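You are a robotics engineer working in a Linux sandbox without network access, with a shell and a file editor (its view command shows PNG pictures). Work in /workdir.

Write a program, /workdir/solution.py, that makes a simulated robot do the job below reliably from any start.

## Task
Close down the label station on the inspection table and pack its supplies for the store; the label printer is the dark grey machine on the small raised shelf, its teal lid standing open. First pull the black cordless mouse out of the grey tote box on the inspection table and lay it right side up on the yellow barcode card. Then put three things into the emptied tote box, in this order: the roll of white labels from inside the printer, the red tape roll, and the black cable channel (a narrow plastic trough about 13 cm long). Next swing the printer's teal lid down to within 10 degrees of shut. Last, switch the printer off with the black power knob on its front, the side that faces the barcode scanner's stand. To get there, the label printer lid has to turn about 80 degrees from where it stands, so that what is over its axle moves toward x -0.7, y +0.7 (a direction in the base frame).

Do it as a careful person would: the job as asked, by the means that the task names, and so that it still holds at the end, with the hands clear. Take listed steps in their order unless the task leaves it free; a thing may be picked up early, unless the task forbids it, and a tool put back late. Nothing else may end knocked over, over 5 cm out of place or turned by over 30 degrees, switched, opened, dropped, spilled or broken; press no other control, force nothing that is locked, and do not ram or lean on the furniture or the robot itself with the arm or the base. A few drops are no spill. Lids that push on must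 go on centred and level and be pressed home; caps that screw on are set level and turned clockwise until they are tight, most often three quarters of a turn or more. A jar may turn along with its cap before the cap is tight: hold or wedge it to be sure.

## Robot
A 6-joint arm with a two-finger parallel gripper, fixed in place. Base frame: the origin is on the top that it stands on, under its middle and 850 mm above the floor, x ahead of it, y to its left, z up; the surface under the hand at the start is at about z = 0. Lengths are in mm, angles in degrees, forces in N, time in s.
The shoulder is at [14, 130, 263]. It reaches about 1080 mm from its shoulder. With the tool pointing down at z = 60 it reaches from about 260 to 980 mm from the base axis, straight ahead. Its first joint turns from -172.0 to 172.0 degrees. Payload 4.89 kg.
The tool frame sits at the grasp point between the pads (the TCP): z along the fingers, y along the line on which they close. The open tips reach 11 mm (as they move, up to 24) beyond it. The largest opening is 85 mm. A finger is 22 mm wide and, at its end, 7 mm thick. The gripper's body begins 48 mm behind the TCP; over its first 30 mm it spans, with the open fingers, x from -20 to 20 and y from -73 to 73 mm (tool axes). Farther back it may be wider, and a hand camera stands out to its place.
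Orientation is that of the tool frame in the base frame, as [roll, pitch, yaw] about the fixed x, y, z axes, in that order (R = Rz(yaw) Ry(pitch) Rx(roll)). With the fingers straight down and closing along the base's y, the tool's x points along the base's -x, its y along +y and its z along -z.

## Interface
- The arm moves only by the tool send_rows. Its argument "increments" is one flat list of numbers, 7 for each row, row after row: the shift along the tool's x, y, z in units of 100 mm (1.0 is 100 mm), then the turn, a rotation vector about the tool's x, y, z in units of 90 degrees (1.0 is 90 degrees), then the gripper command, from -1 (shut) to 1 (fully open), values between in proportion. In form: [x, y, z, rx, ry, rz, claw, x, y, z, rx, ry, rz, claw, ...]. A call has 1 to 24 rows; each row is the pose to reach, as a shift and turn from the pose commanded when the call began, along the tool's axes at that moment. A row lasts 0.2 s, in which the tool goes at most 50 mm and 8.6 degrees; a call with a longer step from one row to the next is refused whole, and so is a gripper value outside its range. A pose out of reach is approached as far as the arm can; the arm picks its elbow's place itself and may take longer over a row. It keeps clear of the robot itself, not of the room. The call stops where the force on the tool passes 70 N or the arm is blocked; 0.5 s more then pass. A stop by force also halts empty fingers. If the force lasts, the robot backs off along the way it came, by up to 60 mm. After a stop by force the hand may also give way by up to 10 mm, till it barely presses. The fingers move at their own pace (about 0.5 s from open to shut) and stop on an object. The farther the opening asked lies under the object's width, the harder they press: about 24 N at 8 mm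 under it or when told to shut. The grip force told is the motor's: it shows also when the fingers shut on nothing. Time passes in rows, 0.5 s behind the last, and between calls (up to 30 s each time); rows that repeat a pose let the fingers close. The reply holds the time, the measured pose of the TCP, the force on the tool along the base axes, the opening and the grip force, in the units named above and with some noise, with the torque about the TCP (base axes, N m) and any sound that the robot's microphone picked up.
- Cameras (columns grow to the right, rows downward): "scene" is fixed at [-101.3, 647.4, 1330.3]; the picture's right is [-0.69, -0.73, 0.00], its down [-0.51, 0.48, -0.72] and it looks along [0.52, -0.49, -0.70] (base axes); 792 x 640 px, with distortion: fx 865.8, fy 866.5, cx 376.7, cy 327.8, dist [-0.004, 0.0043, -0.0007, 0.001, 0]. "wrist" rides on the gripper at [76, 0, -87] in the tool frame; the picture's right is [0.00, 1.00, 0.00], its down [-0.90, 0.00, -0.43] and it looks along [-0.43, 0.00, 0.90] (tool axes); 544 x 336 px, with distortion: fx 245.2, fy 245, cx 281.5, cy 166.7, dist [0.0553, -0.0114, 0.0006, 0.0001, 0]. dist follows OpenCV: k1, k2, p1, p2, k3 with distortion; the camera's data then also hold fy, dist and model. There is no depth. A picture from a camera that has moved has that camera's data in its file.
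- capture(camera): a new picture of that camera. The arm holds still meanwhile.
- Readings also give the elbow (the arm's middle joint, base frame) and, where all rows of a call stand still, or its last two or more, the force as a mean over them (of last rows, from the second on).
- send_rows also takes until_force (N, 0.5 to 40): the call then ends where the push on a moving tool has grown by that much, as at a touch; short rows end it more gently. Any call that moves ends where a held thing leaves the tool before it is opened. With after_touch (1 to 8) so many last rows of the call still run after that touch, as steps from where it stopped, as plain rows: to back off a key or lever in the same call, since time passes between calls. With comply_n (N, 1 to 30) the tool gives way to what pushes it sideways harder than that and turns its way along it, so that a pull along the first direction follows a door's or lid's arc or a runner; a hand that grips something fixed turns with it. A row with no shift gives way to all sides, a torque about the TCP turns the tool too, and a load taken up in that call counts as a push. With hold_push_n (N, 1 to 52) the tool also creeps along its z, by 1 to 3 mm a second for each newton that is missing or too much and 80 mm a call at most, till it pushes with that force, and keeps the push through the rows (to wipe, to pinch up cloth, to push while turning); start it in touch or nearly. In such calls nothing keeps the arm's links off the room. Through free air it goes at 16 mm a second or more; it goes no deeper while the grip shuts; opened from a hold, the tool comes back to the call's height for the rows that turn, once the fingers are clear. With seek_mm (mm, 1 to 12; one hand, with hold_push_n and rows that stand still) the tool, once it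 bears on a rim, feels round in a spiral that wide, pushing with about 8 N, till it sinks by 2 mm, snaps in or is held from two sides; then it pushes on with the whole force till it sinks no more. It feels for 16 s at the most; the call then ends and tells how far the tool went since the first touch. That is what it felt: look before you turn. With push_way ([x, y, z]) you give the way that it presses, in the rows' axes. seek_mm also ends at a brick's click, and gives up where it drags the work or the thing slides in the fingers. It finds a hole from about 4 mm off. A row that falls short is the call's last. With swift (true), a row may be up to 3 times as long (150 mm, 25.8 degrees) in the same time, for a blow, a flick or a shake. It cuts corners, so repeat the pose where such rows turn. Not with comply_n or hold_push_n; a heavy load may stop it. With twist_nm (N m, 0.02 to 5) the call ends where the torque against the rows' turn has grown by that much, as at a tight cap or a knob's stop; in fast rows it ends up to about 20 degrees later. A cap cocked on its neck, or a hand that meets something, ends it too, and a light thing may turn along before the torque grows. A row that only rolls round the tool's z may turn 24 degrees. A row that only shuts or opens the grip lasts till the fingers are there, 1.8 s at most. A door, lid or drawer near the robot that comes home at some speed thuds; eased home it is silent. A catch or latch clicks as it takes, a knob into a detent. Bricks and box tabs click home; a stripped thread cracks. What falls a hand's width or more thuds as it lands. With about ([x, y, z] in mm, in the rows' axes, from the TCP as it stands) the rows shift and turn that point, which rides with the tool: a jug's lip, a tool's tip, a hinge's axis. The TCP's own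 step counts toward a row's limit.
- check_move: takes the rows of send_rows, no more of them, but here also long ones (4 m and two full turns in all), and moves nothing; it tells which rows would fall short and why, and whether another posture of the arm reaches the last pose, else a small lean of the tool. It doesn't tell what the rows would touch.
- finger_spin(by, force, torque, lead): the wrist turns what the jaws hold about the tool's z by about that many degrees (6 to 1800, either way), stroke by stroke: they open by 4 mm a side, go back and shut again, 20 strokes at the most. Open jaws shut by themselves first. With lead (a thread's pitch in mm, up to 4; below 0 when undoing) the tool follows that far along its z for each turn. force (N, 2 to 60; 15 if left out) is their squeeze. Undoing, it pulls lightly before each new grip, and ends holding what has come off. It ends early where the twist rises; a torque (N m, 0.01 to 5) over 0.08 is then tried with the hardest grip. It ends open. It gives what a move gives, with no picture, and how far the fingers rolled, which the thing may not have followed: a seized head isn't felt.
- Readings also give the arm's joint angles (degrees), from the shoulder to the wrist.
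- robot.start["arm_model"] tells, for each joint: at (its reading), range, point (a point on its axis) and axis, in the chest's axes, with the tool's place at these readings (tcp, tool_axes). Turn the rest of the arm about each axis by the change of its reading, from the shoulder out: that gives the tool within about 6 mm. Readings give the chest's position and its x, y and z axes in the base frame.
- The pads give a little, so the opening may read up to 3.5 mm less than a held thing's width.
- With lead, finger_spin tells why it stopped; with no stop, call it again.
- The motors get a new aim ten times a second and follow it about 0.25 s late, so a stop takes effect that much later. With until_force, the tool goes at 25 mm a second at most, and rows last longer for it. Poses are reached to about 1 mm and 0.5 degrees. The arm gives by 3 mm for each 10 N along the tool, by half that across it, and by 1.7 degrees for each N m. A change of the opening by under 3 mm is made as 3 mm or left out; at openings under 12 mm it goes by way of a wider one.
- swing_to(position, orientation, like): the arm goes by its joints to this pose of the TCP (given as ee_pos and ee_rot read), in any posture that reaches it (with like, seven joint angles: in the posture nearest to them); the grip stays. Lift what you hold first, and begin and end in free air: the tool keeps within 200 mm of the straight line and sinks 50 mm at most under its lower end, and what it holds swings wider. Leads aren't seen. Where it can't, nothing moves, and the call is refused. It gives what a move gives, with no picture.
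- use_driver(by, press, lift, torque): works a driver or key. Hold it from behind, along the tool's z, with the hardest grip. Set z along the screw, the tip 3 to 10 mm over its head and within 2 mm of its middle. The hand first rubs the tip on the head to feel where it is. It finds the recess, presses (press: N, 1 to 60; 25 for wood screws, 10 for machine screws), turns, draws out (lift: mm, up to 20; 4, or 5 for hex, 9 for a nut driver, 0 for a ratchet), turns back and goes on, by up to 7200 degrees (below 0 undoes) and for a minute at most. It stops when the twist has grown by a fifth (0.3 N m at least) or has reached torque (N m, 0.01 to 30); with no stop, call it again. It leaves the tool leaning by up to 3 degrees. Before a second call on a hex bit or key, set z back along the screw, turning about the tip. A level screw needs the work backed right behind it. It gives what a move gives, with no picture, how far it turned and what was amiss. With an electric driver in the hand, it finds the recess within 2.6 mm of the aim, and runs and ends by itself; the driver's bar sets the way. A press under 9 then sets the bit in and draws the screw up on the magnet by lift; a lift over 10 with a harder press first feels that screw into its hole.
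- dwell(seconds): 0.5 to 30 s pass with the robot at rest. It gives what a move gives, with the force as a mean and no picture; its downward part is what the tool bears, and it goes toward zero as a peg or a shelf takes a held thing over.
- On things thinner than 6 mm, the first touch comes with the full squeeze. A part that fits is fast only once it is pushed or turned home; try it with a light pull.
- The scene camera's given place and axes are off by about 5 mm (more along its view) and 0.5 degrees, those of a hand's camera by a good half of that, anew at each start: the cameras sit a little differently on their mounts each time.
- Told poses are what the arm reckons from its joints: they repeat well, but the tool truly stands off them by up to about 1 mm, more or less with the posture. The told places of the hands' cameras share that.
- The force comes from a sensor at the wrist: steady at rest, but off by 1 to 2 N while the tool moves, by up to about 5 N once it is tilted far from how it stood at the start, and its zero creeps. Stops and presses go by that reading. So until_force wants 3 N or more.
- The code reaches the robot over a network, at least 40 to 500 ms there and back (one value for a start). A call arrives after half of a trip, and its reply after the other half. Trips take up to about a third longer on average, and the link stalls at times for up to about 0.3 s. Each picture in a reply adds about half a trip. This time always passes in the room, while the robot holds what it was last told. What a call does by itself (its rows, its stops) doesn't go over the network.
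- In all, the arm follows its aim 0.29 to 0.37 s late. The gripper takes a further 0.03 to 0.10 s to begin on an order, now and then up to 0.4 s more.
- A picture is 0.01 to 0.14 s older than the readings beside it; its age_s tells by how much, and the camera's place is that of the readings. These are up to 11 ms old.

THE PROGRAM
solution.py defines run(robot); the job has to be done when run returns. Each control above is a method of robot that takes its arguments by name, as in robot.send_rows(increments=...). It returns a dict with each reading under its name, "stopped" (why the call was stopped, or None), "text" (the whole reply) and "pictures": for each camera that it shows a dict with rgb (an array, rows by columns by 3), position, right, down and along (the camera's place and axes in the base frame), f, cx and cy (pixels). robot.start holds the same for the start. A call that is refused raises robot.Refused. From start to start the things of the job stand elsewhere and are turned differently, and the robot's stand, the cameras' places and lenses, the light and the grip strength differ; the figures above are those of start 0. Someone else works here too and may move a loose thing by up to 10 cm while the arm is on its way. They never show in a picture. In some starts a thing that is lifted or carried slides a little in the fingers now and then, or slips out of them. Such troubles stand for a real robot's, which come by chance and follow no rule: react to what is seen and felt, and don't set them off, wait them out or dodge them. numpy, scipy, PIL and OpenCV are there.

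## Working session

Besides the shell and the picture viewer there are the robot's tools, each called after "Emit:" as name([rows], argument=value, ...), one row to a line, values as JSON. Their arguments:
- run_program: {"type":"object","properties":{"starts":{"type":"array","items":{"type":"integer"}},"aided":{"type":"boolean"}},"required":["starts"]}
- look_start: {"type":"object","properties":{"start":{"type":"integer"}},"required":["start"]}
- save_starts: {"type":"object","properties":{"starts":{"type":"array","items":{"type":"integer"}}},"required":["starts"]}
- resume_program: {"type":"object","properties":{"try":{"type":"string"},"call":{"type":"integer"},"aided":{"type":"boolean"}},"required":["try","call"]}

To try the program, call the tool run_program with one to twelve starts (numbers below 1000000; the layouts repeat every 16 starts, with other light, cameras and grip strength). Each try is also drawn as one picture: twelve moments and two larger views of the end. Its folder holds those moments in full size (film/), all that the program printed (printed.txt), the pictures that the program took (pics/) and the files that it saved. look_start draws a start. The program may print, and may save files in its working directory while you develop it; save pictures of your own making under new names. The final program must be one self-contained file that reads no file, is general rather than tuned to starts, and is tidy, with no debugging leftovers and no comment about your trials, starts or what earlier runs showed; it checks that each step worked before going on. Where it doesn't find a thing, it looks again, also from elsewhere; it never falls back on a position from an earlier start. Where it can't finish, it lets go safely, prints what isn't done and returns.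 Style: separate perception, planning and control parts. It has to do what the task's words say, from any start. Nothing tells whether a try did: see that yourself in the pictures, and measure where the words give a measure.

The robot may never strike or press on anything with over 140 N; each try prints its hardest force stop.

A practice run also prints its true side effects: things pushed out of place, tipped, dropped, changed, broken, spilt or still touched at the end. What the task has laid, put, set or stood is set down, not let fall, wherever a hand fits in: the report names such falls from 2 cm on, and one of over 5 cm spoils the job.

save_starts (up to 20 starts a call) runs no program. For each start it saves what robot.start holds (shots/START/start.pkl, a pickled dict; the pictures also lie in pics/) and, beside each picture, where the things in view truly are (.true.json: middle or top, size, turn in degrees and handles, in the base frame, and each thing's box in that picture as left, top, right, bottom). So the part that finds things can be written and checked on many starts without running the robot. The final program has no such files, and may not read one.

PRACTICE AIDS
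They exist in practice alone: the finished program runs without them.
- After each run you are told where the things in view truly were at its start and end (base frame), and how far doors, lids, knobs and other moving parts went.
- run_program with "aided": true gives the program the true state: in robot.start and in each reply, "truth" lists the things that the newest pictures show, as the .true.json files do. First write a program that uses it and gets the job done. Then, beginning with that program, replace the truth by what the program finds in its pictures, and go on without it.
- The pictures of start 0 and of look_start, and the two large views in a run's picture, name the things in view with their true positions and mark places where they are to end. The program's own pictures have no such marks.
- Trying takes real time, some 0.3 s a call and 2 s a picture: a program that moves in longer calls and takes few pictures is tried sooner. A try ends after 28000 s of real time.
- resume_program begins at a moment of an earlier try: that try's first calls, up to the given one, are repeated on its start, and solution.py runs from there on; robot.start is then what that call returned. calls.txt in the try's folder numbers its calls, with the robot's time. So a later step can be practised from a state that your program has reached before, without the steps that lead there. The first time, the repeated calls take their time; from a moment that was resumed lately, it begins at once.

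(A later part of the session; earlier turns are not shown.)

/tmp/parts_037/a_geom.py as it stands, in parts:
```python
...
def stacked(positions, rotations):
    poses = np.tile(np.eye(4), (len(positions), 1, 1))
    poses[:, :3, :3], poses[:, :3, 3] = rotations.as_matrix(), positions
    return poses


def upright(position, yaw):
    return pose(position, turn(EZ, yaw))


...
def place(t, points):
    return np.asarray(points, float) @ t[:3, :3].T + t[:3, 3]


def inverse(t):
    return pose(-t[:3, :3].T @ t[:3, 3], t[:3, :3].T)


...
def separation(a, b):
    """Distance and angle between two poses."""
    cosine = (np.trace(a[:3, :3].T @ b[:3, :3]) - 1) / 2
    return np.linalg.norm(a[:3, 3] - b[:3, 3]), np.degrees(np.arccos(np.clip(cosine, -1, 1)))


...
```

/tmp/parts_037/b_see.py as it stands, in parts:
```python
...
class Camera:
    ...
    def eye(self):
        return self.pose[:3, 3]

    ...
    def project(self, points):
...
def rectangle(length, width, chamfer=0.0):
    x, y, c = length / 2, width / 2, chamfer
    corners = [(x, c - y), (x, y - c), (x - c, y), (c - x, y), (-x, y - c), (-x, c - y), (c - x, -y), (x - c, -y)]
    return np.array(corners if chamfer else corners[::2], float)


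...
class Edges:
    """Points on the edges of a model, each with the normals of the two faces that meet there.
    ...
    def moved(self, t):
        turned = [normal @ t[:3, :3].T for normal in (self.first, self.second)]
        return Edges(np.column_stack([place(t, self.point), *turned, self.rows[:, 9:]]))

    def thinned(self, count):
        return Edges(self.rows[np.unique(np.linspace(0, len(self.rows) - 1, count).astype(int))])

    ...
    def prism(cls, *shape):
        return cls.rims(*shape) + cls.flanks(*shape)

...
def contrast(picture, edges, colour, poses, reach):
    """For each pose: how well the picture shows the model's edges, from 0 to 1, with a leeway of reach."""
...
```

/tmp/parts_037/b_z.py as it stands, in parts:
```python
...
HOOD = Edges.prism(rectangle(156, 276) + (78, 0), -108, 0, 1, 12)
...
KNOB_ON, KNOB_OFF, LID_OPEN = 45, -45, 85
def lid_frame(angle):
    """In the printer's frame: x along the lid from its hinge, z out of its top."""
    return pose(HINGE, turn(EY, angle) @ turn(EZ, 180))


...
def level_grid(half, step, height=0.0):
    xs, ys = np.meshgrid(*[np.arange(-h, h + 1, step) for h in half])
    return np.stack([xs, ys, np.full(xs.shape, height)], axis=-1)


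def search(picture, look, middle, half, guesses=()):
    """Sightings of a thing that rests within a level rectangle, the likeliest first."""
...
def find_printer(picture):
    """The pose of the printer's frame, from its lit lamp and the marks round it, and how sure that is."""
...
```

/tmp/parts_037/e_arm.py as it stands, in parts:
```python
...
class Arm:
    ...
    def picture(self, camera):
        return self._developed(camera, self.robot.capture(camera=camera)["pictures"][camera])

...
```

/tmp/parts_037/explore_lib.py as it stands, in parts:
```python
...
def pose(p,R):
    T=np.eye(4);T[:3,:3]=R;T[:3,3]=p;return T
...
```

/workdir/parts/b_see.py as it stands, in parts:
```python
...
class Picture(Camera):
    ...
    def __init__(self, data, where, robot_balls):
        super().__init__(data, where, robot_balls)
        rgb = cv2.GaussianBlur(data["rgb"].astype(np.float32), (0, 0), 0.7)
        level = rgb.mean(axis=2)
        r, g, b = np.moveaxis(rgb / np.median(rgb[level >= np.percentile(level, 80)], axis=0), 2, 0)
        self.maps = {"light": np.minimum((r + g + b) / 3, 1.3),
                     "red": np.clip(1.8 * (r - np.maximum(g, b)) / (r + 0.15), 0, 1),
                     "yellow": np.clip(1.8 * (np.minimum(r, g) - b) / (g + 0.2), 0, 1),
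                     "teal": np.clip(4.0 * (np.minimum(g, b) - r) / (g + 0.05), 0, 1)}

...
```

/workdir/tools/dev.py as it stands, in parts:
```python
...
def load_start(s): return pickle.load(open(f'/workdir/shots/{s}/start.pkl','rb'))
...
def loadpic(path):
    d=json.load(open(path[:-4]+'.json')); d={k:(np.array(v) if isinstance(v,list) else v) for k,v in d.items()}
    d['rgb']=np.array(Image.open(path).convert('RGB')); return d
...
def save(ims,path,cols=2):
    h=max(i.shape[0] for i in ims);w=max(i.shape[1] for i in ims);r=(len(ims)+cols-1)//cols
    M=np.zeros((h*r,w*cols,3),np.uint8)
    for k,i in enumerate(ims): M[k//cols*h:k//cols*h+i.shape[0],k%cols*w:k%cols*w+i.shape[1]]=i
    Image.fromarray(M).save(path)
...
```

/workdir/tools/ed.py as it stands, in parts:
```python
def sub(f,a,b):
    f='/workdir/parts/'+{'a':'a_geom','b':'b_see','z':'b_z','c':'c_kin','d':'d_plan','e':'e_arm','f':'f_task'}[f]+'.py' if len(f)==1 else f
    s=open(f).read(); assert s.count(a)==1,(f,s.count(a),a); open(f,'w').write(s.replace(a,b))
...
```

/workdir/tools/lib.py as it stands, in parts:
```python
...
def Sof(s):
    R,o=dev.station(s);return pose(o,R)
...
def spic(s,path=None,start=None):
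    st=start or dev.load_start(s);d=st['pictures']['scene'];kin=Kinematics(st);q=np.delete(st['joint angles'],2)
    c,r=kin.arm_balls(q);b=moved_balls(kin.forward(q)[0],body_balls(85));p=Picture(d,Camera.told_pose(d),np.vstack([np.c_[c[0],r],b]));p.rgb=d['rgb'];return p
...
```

```bash
cd /workdir && cat > /tmp/scenes.py <<'E'
import sys;sys.path.insert(0,'/workdir/tools')
from lib import *
import re
def all_scenes():
    seen={}
    for d in sorted(glob.glob('/workdir/shots/*')):
        s=int(os.path.basename(d));seen[s]=None
    for f in sorted(glob.glob('/workdir/runs/*/pics/000_scene.png')):
        s=int(re.search(r'start(\d+)',f).group(1))
        if s not in seen: seen[s]=f
    for s,f in sorted(seen.items()):
        if f is None: yield s,spic(s)
        else:
            st=dict(dev.load_start(s%16));st['pictures']={'scene':dev.loadpic(f)};yield s,spic(s,start=st)
if __name__=='__main__':
    rows=[]
    for s,p in all_scenes():
        S=Sof(s);e=place(inverse(S),p.eye);T,q=find_printer(p)
        er=separation(T,S) if T is not None else (-1,-1)
        rows.append((s,*e,np.degrees(np.arctan2(-(e[1]-50),-(e[0]+154))),q,*er))
    R=np.array(rows);np.save('/tmp/scenes.npy',R);print(len(R))
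    print('bearing hist',np.histogram(R[:,4],np.arange(-180,181,15))[0])
    for r in R[np.argsort(R[:,5])[:30]]: print(int(r[0]),int(r[0])%16,r[1:4].round(0),r[4].round(0),r[5].round(2),r[6:].round(1))
    ok=R[:,5]>=.5;print('ok',ok.sum(),'max err',R[ok,6:].max(axis=0))
E
time python /tmp/scenes.py
```

```text
184
bearing hist [ 0  0  0  0  0  0  0  0  0  0  0 21 92 47  2  0  3 10  8  1  0  0  0  0]
141 13 [   -3. -1069.   883.] 98.0 -0.32 [506.3  82.8]
173 13 [ -288. -1300.  1165.] 84.0 -0.28 [618.1  90.3]
1077 5 [-764.  -35. 1046.] 8.0 -0.21 [658.3  49.3]
128 0 [    2. -1196.  1375.] 97.0 -0.13 [595.2 130.3]
172 12 [   96. -1626.  1481.] 98.0 -0.06 [771.8  26.2]
1044 4 [ -237. -1066.   864.] 86.0 -0.05 [598.3  77.9]
1021 13 [-269. -196. 1350.] 65.0 -0.04 [32.6 16.4]
1053 13 [ -234. -1060.   903.] 86.0 -0.04 [670.4  42.4]
1024 0 [   12. -1121.   905.] 98.0 0.0 [650.8 144.4]
174 14 [  -97. -1033.   901.] 93.0 0.02 [614.8  61.3]
153 9 [-337. -992. 1110.] 80.0 0.02 [647.8  10.6]
169 9 [ -299. -1077.  1013.] 83.0 0.03 [545.   71.3]
1069 13 [ -284. -1355.  1086.] 85.0 0.05 [715.3  38.5]
140 12 [ -242. -1162.   855.] 86.0 0.06 [294.2 117.8]
1008 0 [   91. -1386.  1085.] 100.0 0.06 [658.5  72.2]
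29 13 [   4. -864. 1144.] 100.0 0.06 [434.7  76.4]
54 6 [  237. -1067.   918.] 109.0 0.08 [477.9 161.8]
1004 12 [ -204. -1167.   854.] 88.0 0.08 [770.    7.2]
109 13 [ -264. -1083.   868.] 84.0 0.08 [320.3 140.8]
1001 9 [-329. -868. 1214.] 79.0 0.09 [666.4  27.3]
1056 0 [  -61. -1160.   898.] 94.0 0.1 [482.4 107.9]
175 15 [-665. -192. 1189.] 25.0 0.51 [3.9 0.4]
1005 13 [-436. -534. 1297.] 64.0 0.54 [7.2 0.6]
45 13 [-340. -336. 1342.] 64.0 0.57 [5.5 0.1]
166 6 [-419. -197. 1329.] 43.0 0.66 [3.3 1. ]
108 12 [-740. -101. 1121.] 14.0 0.69 [9.8 0.1]
100 4 [-731.   -5. 1074.] 5.0 0.71 [7.  0.7]
160 0 [-1060.   -33.  1303.] 5.0 0.71 [16.8  0.4]
1026 2 [-987.   -8. 1308.] 4.0 0.72 [12.6  0.3]
112 0 [-1082.    41.  1251.] 1.0 0.72 [11.6  0.2]
ok 163 max err [38.49774475  1.67404523]
real	0m15.088s
user	0m14.165s
sys	0m0.249s
```

```bash
cd /workdir && cat > /tmp/v.py <<'E'
import sys;sys.path.insert(0,'/tmp')
from scenes import *
want=[141,173,1077,128,172,1044,1021,54,1001,29,1069,1008]
P={s:p for s,p in all_scenes() if s in want}
ims=[]
for s in want:
    p=P[s];S=Sof(s);c=p.project(place(S,np.array([[0,0,380.]])))[0]
    d=np.linalg.norm(p.eye-place(S,(0,0,380)));h=int(380*p.focal[0]/d)
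    im=cv2.copyMakeBorder(p.rgb,500,500,500,500,cv2.BORDER_CONSTANT);x,y=(c+500).astype(int)
    t=cv2.resize(im[y-h:y+h,x-h:x+h],(400,400));cv2.putText(t,str(s),(5,25),0,.8,(255,0,255),2);ims.append(t)
dev.save(ims,'view/m.png',4)
E
python /tmp/v.py
```

```text
(no output)
```

View /workdir/view/m.png

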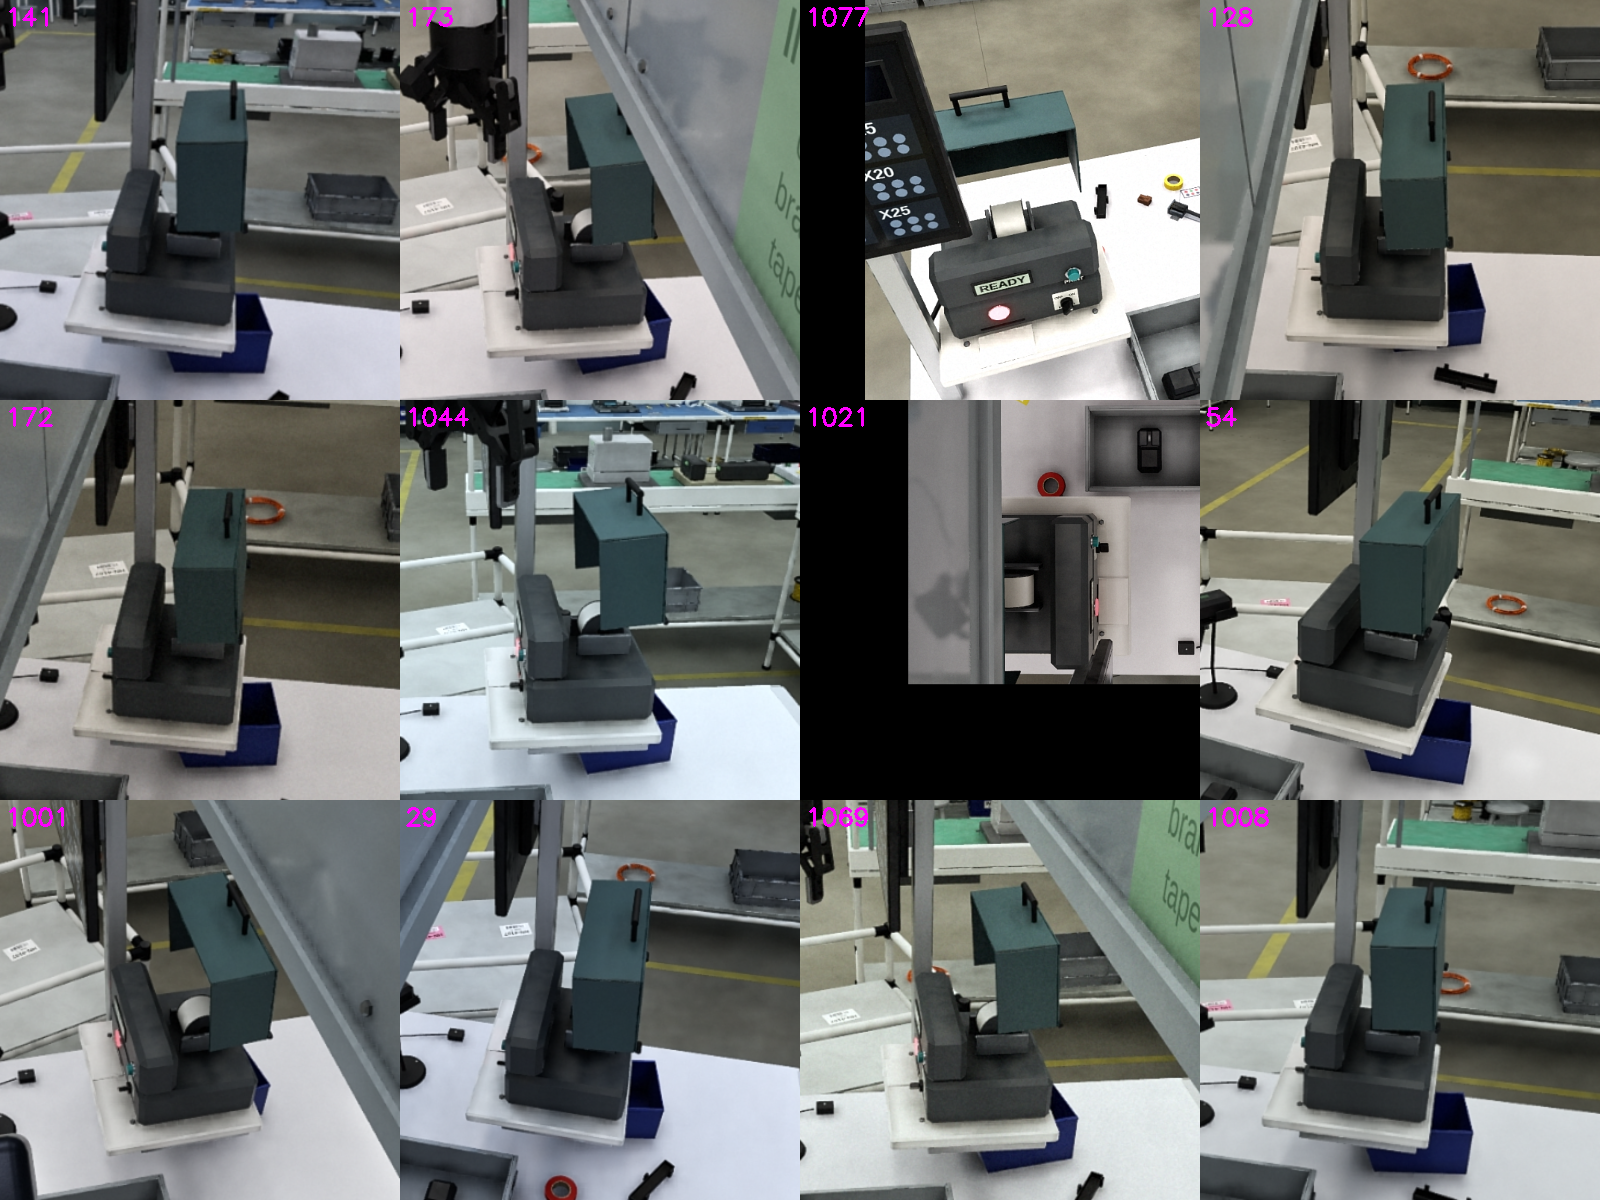

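```bash
cd /workdir && cat > /tmp/lidfind.py <<'E'
import sys,time;sys.path.insert(0,'/tmp')
from scenes import *
BODY = Edges.prism(rectangle(228, 274) + (-36, 0), 206, 282, -1, 14)
def blob_rays(picture, mask):
    labels, count = ndimage.label(ndimage.binary_opening(mask, iterations=2))
    largest = 1 + np.argsort(-np.bincount(labels.ravel())[1:])
    return [picture.rays([column, row]) for row, column in ndimage.center_of_mass(mask, labels, largest)]
def by_lid(picture):
    hood=HOOD.moved(lid_frame(LID_OPEN)); middle=hood.point.mean(axis=0)
    rays=[r for r in blob_rays(picture,(picture.maps['teal']>.4)) if r[2]<-.1][:4]
    if not rays: return None,0,0
    spots=[picture.eye+r*(middle[2]-picture.eye[2])/r[2] for r in rays]
    poses=np.array([upright(s+d,yaw)@pose(-middle) for s in spots for d in level_grid((60,60),20).reshape(-1,3) for yaw in range(0,360,10)])
    random=np.random.default_rng(0)
    h,b=hood.thinned(120),BODY.thinned(100)
    for spread in (16,10,7,5):
        sc=contrast(picture,h,'teal',poses,spread+3),contrast(picture,b,'light',poses,spread+3)
        order=np.argsort(-(sc[0]+sc[1]))[:30];best=poses[order]
        steps=spread*random.standard_normal((600,3))
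        poses=np.repeat(best,20,axis=0)@stacked(steps*(.8,.8,0),Rotation.from_rotvec(steps*(0,0,.3),degrees=True))
    return best[0],sc[0][order[0]],sc[1][order[0]]
if __name__=='__main__':
    R=np.load('/tmp/scenes.npy');rows=[]
    for (s,p),r in zip(all_scenes(),R):
        S=Sof(s);t=time.time();T,a,b=by_lid(p);er=separation(T,S) if T is not None else(-1,-1)
        rows.append((s,r[4],r[5],a,b,*er,time.time()-t))
    A=np.array(rows);np.save('/tmp/lid.npy',A)
    print('lamp failed:');print(A[A[:,2]<.5].round(2))
    print('others wrong:');W=A[(A[:,2]>=.5)&((A[:,5]>40)|(A[:,6]>5))];print(len(W));print(W[np.argsort(-W[:,3]-W[:,4])][:12].round(2))
E
time python /tmp/lidfind.py
```

```text
lamp failed:
[[  29.     99.78    0.06    0.99    0.29   12.69    0.66    0.73]
 [  54.    109.27    0.08    0.94    0.36   15.05    2.08    0.79]
 [ 109.     84.46    0.08    0.63    0.23    9.67    0.05    0.77]
 [ 128.     97.15   -0.13    1.      0.4    10.82    0.22    0.79]
 [ 140.     85.85    0.06    0.45    0.43   11.88    2.73    0.74]
 [ 141.     97.7    -0.32    1.      0.37    6.94    1.42    0.75]
 [ 153.     80.04    0.02    0.58    0.27   10.08    0.26    0.68]
 [ 169.     82.68    0.03    0.37    0.24  670.43  162.73    0.76]
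 [ 172.     98.49   -0.06    0.99    0.42    8.54    0.08    0.77]
 [ 173.     84.35   -0.28    0.4     0.2    37.18    3.48    0.77]
 [ 174.     93.03    0.02    0.91    0.29   11.63    1.04    0.73]
 [1001.     79.2     0.09    0.55    0.29    6.01    0.49    0.71]
 [1004.     87.65    0.08    0.69    0.23   20.98    1.53    0.73]
 [1008.     99.69    0.06    1.      0.42    9.79    0.6     0.74]
 [1021.     64.86   -0.04   -0.      0.46  727.09   42.21    0.64]
 [1024.     98.06    0.      0.98    0.36   22.44    0.61    0.67]
 [1044.     85.76   -0.05    0.63    0.21    8.33    1.04    0.75]
 [1053.     85.85   -0.04    0.66    0.2    11.28    0.09    0.76]
 [1056.     94.38    0.1     0.93    0.36   27.22    0.72    0.75]
 [1069.     84.72    0.05    0.61    0.24    6.28    1.36    0.68]
 [1077.      7.97   -0.21    0.23    0.5    13.13    0.23    0.78]]
others wrong:
71
[[1042.      1.59    0.77    0.49    0.36  822.92   34.36    0.73]
 [1049.      6.4     0.72    0.22    0.63   16.37    5.74    0.73]
 [1052.      6.13    0.86    0.17    0.66    8.83    5.71    0.73]
 [ 100.      5.46    0.71    0.6     0.17  242.82   10.52    0.81]
 [1017.      0.93    0.81    0.23    0.52    6.61    5.6     0.65]
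 [ 156.     -3.36    0.79    0.35    0.39    6.07    5.83    0.68]
 [   2.     13.88    0.94    0.12    0.6    49.4     2.87    0.73]
 [ 157.     10.4     0.83    0.56    0.16  595.05   54.21    0.72]
 [  45.     64.3     0.57    0.29    0.42   18.26   10.16    0.69]
 [1058.      5.1     0.85    0.24    0.46   12.24    5.32    0.69]
 [1071.     14.03    0.83    0.13    0.56   14.14    7.74    0.71]
 [ 101.     19.51    0.76    0.48    0.2   476.59  172.19    0.79]]
real	2m19.170s
user	2m19.064s
sys	0m0.264s
```

```bash
cd /workdir && cat > /tmp/v.py <<'E'
import sys;sys.path.insert(0,'/tmp')
from scenes import *
want=[169,173,140,1044,1042,100,157,1077]
P={s:p for s,p in all_scenes() if s in want}
ims=[]
for s in want:
    p=P[s];S=Sof(s);c=p.project(place(S,np.array([[0,0,380.]])))[0]
    rgb = cv2.GaussianBlur(p.rgb.astype(np.float32), (0, 0), 0.7);level = rgb.mean(axis=2)
    r, g, b = np.moveaxis(rgb / np.median(rgb[level >= np.percentile(level, 80)], axis=0), 2, 0)
    t2=np.clip(4.0 * (np.minimum(g, b) - r-.5*abs(g-b)) / (g + 0.05), 0, 1)
    for im in (p.rgb,np.dstack([p.maps['teal'],t2,t2])*255):
        t=cv2.resize(im.astype(np.uint8),(400,323));cv2.putText(t,str(s),(5,25),0,.8,(255,0,255),2);ims.append(t)
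    q=p.project(place(S@lid_frame(85),np.array([[80,138,-50.],[156,0,-50]]))).astype(int)
    print(s,[np.array([r,g,b])[:,y,x].round(2) for x,y in q if 0<=x<792 and 0<=y<640])
dev.save(ims,'view/m.png',4)
E
python /tmp/v.py
```

```text
169 [array([0.18, 0.25, 0.27], dtype=float32), array([0.24, 0.35, 0.35], dtype=float32)]
173 [array([0.19, 0.26, 0.26], dtype=float32), array([0.27, 0.36, 0.37], dtype=float32)]
140 [array([0.16, 0.23, 0.23], dtype=float32), array([0.32, 0.41, 0.41], dtype=float32)]
1044 [array([0.19, 0.27, 0.27], dtype=float32), array([0.32, 0.43, 0.44], dtype=float32)]
1042 [array([0.01, 0.02, 0.02], dtype=float32), array([0.33, 0.45, 0.46], dtype=float32)]
100 [array([0.2 , 0.21, 0.2 ], dtype=float32), array([0.24, 0.35, 0.34], dtype=float32)]
157 [array([0.56, 0.55, 0.5 ], dtype=float32), array([0.29, 0.42, 0.42], dtype=float32)]
1077 [array([0.05, 0.07, 0.07], dtype=float32), array([0.33, 0.44, 0.44], dtype=float32)]
```

View /workdir/view/m.png

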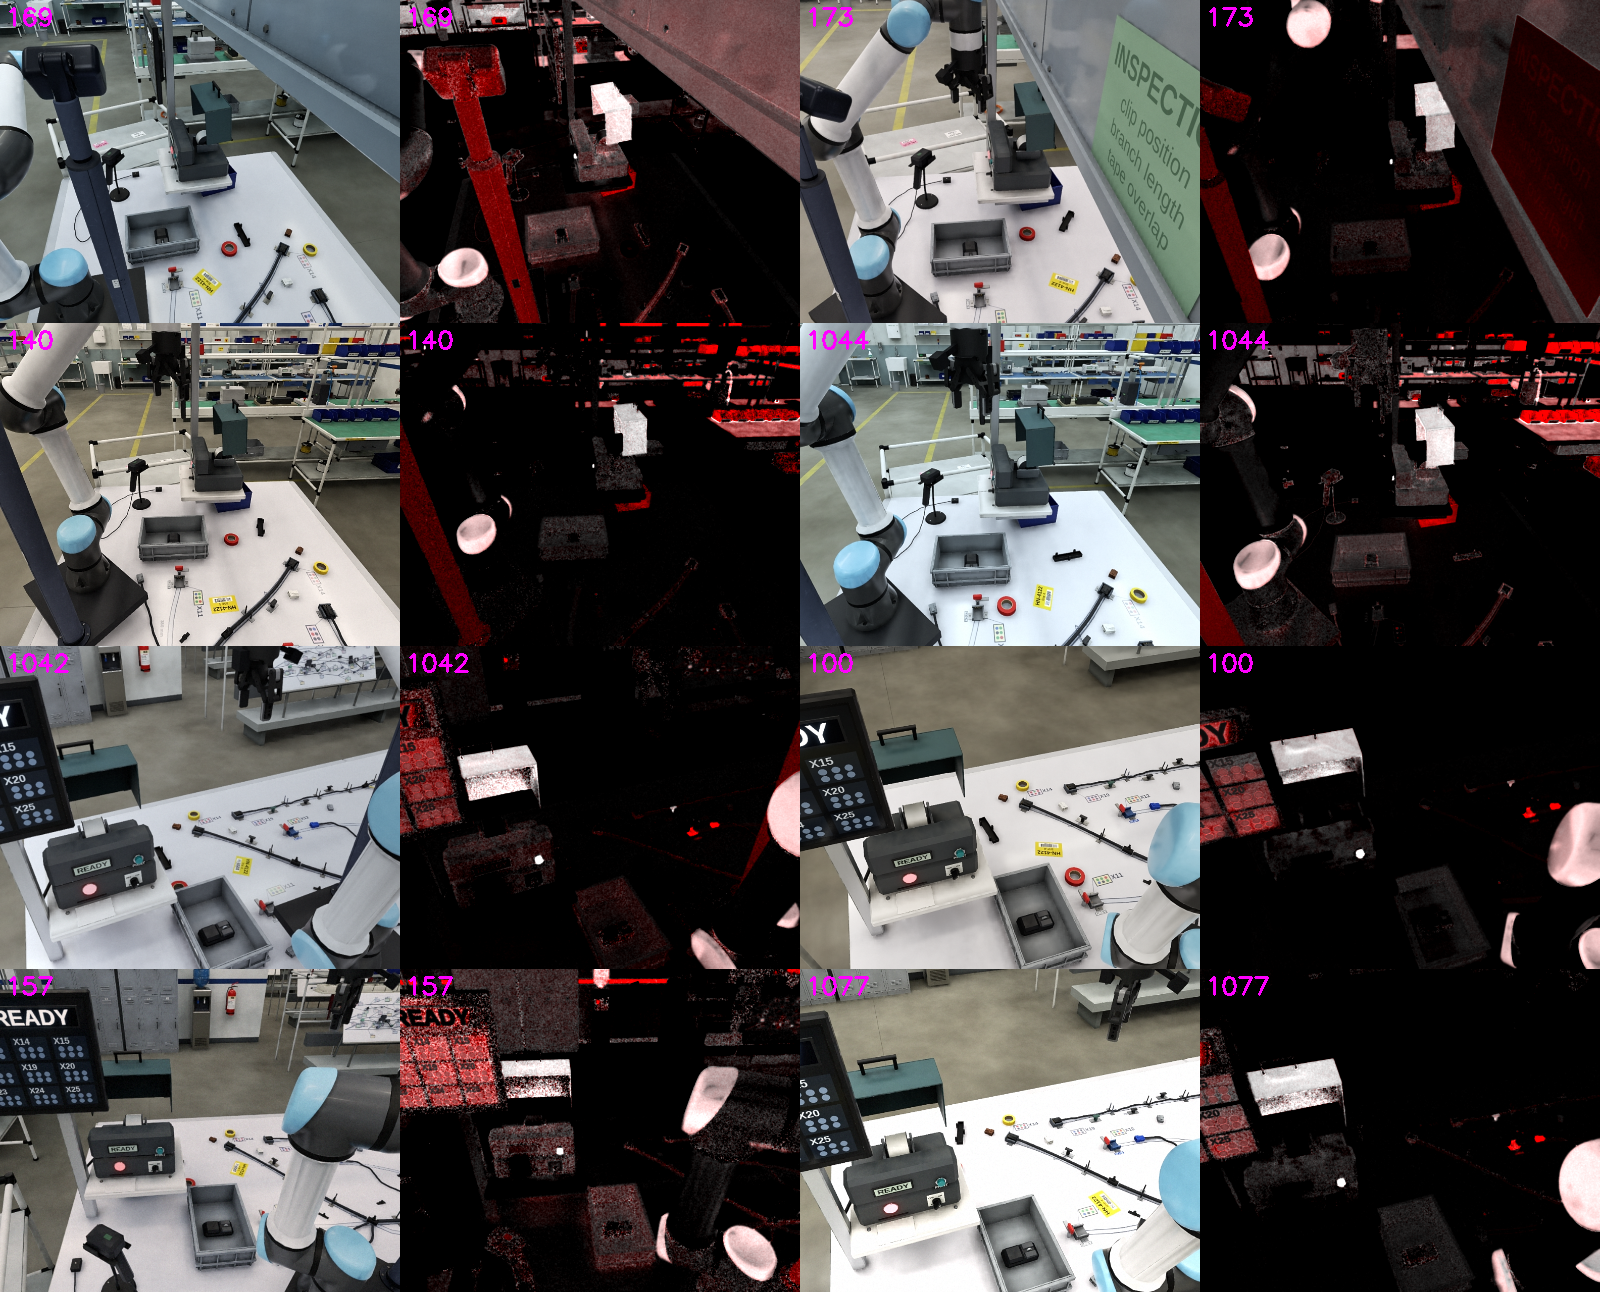

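```bash
cd /workdir && cat tools/ed.py && python - <<'E'
import sys;sys.path.insert(0,'tools')
from ed import *
sub('b','''                     "teal": np.clip(4.0 * (np.minimum(g, b) - r) / (g + 0.05), 0, 1)}''','''                     "teal": np.clip(4.0 * (np.minimum(g, b) - r - abs(g - b) / 2) / (g + 0.05), 0, 1)}''')
E
cat > /tmp/lidfind.py <<'E'
import sys,time;sys.path.insert(0,'/tmp')
from scenes import *
FOOT = Edges.prism(rectangle(228, 274) + (-36, 0), 204, 282, -1, 12).where(lambda x,y,z:z<270) if 0 else None
B=Edges.prism(rectangle(228, 274) + (-36, 0), 204, 282, -1, 12);FOOT=Edges(B.rows[B.point[:,2]<270])
OPEN=Edges(HOOD.rows[(HOOD.point[:,0]>0)|(abs(HOOD.point[:,1])>137)]).moved(lid_frame(LID_OPEN))
def blob_points(picture, mask,height):
    labels, count = ndimage.label(ndimage.binary_opening(mask, iterations=2))
    largest = 1 + np.argsort(-np.bincount(labels.ravel())[1:])
    rays=[picture.rays([column, row]) for row, column in ndimage.center_of_mass(mask, labels, largest)]
    return [picture.eye+r*(height-picture.eye[2])/r[2] for r in rays if r[2]<-.1]
def by_lid(picture):
    middle=OPEN.point.mean(axis=0)
    spots=blob_points(picture,(picture.maps['teal']>.5)&(picture.maps['light']<.55),middle[2])[:3]
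    if not spots: return None,0,0
    poses=np.array([upright(s+d,yaw)@pose(-middle) for s in spots for d in level_grid((80,80),20).reshape(-1,3) for yaw in range(0,360,10)])
    random=np.random.default_rng(0)
    h,b=OPEN.thinned(120),FOOT
    for spread in (16,10,7,5):
        sc=contrast(picture,h,'teal',poses,spread+3),contrast(picture,b,'light',poses,spread+3)
        order=np.argsort(-(sc[0]+sc[1]))[:30];best=poses[order]
        steps=spread*random.standard_normal((600,3))
        poses=np.repeat(best,20,axis=0)@stacked(steps*(.8,.8,0),Rotation.from_rotvec(steps*(0,0,.3),degrees=True))
    return best[0],sc[0][order[0]],sc[1][order[0]]
if __name__=='__main__':
    R=np.load('/tmp/scenes.npy');rows=[]
    for (s,p),r in zip(all_scenes(),R):
        S=Sof(s);t=time.time();T,a,b=by_lid(p);er=separation(T,S) if T is not None else(-1,-1)
        rows.append((s,r[4],r[5],a,b,*er,time.time()-t))
    A=np.array(rows);np.save('/tmp/lid.npy',A)
    print('lamp failed:');print(A[A[:,2]<.5].round(2))
    print('others wrong:');W=A[(A[:,2]>=.5)&((A[:,5]>40)|(A[:,6]>5))];print(len(W));print(W[np.argsort(-W[:,3]-W[:,4])][:12].round(2))
E
time python /tmp/lidfind.py
```

```text
def sub(f,a,b):
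    f='/workdir/parts/'+{'a':'a_geom','b':'b_see','z':'b_z','c':'c_kin','d':'d_plan','e':'e_arm','f':'f_task'}[f]+'.py' if len(f)==1 else f
    s=open(f).read(); assert s.count(a)==1,(f,s.count(a),a); open(f,'w').write(s.replace(a,b))
def cut(f,a,b,new):
    f='/workdir/parts/'+{'a':'a_geom','b':'b_see','z':'b_z','c':'c_kin','d':'d_plan','e':'e_arm','f':'f_task'}[f]+'.py' if len(f)==1 else f
    s=open(f).read(); assert s.count(a)==1,(f,s.count(a),a); i=s.index(a); j=s.index(b,i) if b else len(s); open(f,'w').write(s[:i]+new+s[j:])
lamp failed:
[[  29.     99.78    0.06    1.      1.      8.59    1.77    0.91]
 [  54.    109.27    0.08    0.99    0.9    13.4     1.04    0.96]
 [ 109.     84.46    0.08    0.95    0.48   20.37    0.16    0.98]
 [ 128.     97.15   -0.13    1.      1.     10.17    1.57    0.69]
 [ 140.     85.85    0.06    0.94    0.6    20.07    2.02    0.92]
 [ 141.     97.7    -0.32    1.      1.     10.45    0.39    0.91]
 [ 153.     80.04    0.02    0.88    0.65   12.49    2.05    0.89]
 [ 169.     82.68    0.03    0.48    0.76   33.99    3.8     0.83]
 [ 172.     98.49   -0.06    1.      1.      3.15    1.23    0.66]
 [ 173.     84.35   -0.28    0.49    0.64   30.88    2.26    0.9 ]
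 [ 174.     93.03    0.02    0.89    0.56   10.56    2.48    0.94]
 [1001.     79.2     0.09    0.99    0.66    7.56    1.88    0.96]
 [1004.     87.65    0.08    0.94    0.35   25.08    2.37    0.99]
 [1008.     99.69    0.06    1.      1.     14.58    1.09    0.93]
 [1021.     64.86   -0.04    0.13    0.54   29.92   87.18    0.88]
 [1024.     98.06    0.      1.      1.     22.32    1.84    0.91]
 [1044.     85.76   -0.05    1.      0.49    9.46    1.31    0.9 ]
 [1053.     85.85   -0.04    0.86    0.4    21.38    2.7     0.9 ]
 [1056.     94.38    0.1     0.74    0.63   22.9     2.58    0.85]
 [1069.     84.72    0.05    0.51    0.7     5.7     3.03    0.8 ]
 [1077.      7.97   -0.21    0.37    0.99    4.06    2.32    0.85]]
others wrong:
17
[[ 155.     31.41    0.78    0.88    0.79   17.61    6.11    0.86]
 [  12.      7.03    0.83    0.45    0.97    7.59    5.11    0.92]
 [   7.      5.88    0.89    0.36    0.98   11.79    7.22    0.97]
 [ 112.      0.53    0.72    0.35    0.97    4.36    5.51    0.97]
 [ 132.     -8.76    0.8     0.35    0.93   17.      5.31    0.67]
 [1020.     14.4     0.89    0.32    0.92   17.59    7.5     0.93]
 [1050.     24.99    0.82    0.48    0.74   20.99    5.92    0.88]
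 [  13.     15.45    0.81    0.24    0.97   19.02    6.54    0.89]
 [1071.     14.03    0.83    0.2     0.97   15.42    6.94    0.89]
 [  59.     15.9     0.78    0.29    0.84   12.72    8.51    0.71]
 [   2.     13.88    0.94    0.13    0.96   42.09    2.42    0.97]
 [ 101.     19.51    0.76    0.15    0.87   20.76    7.97    0.99]]
real	2m53.070s
user	2m53.055s
sys	0m0.156s
```

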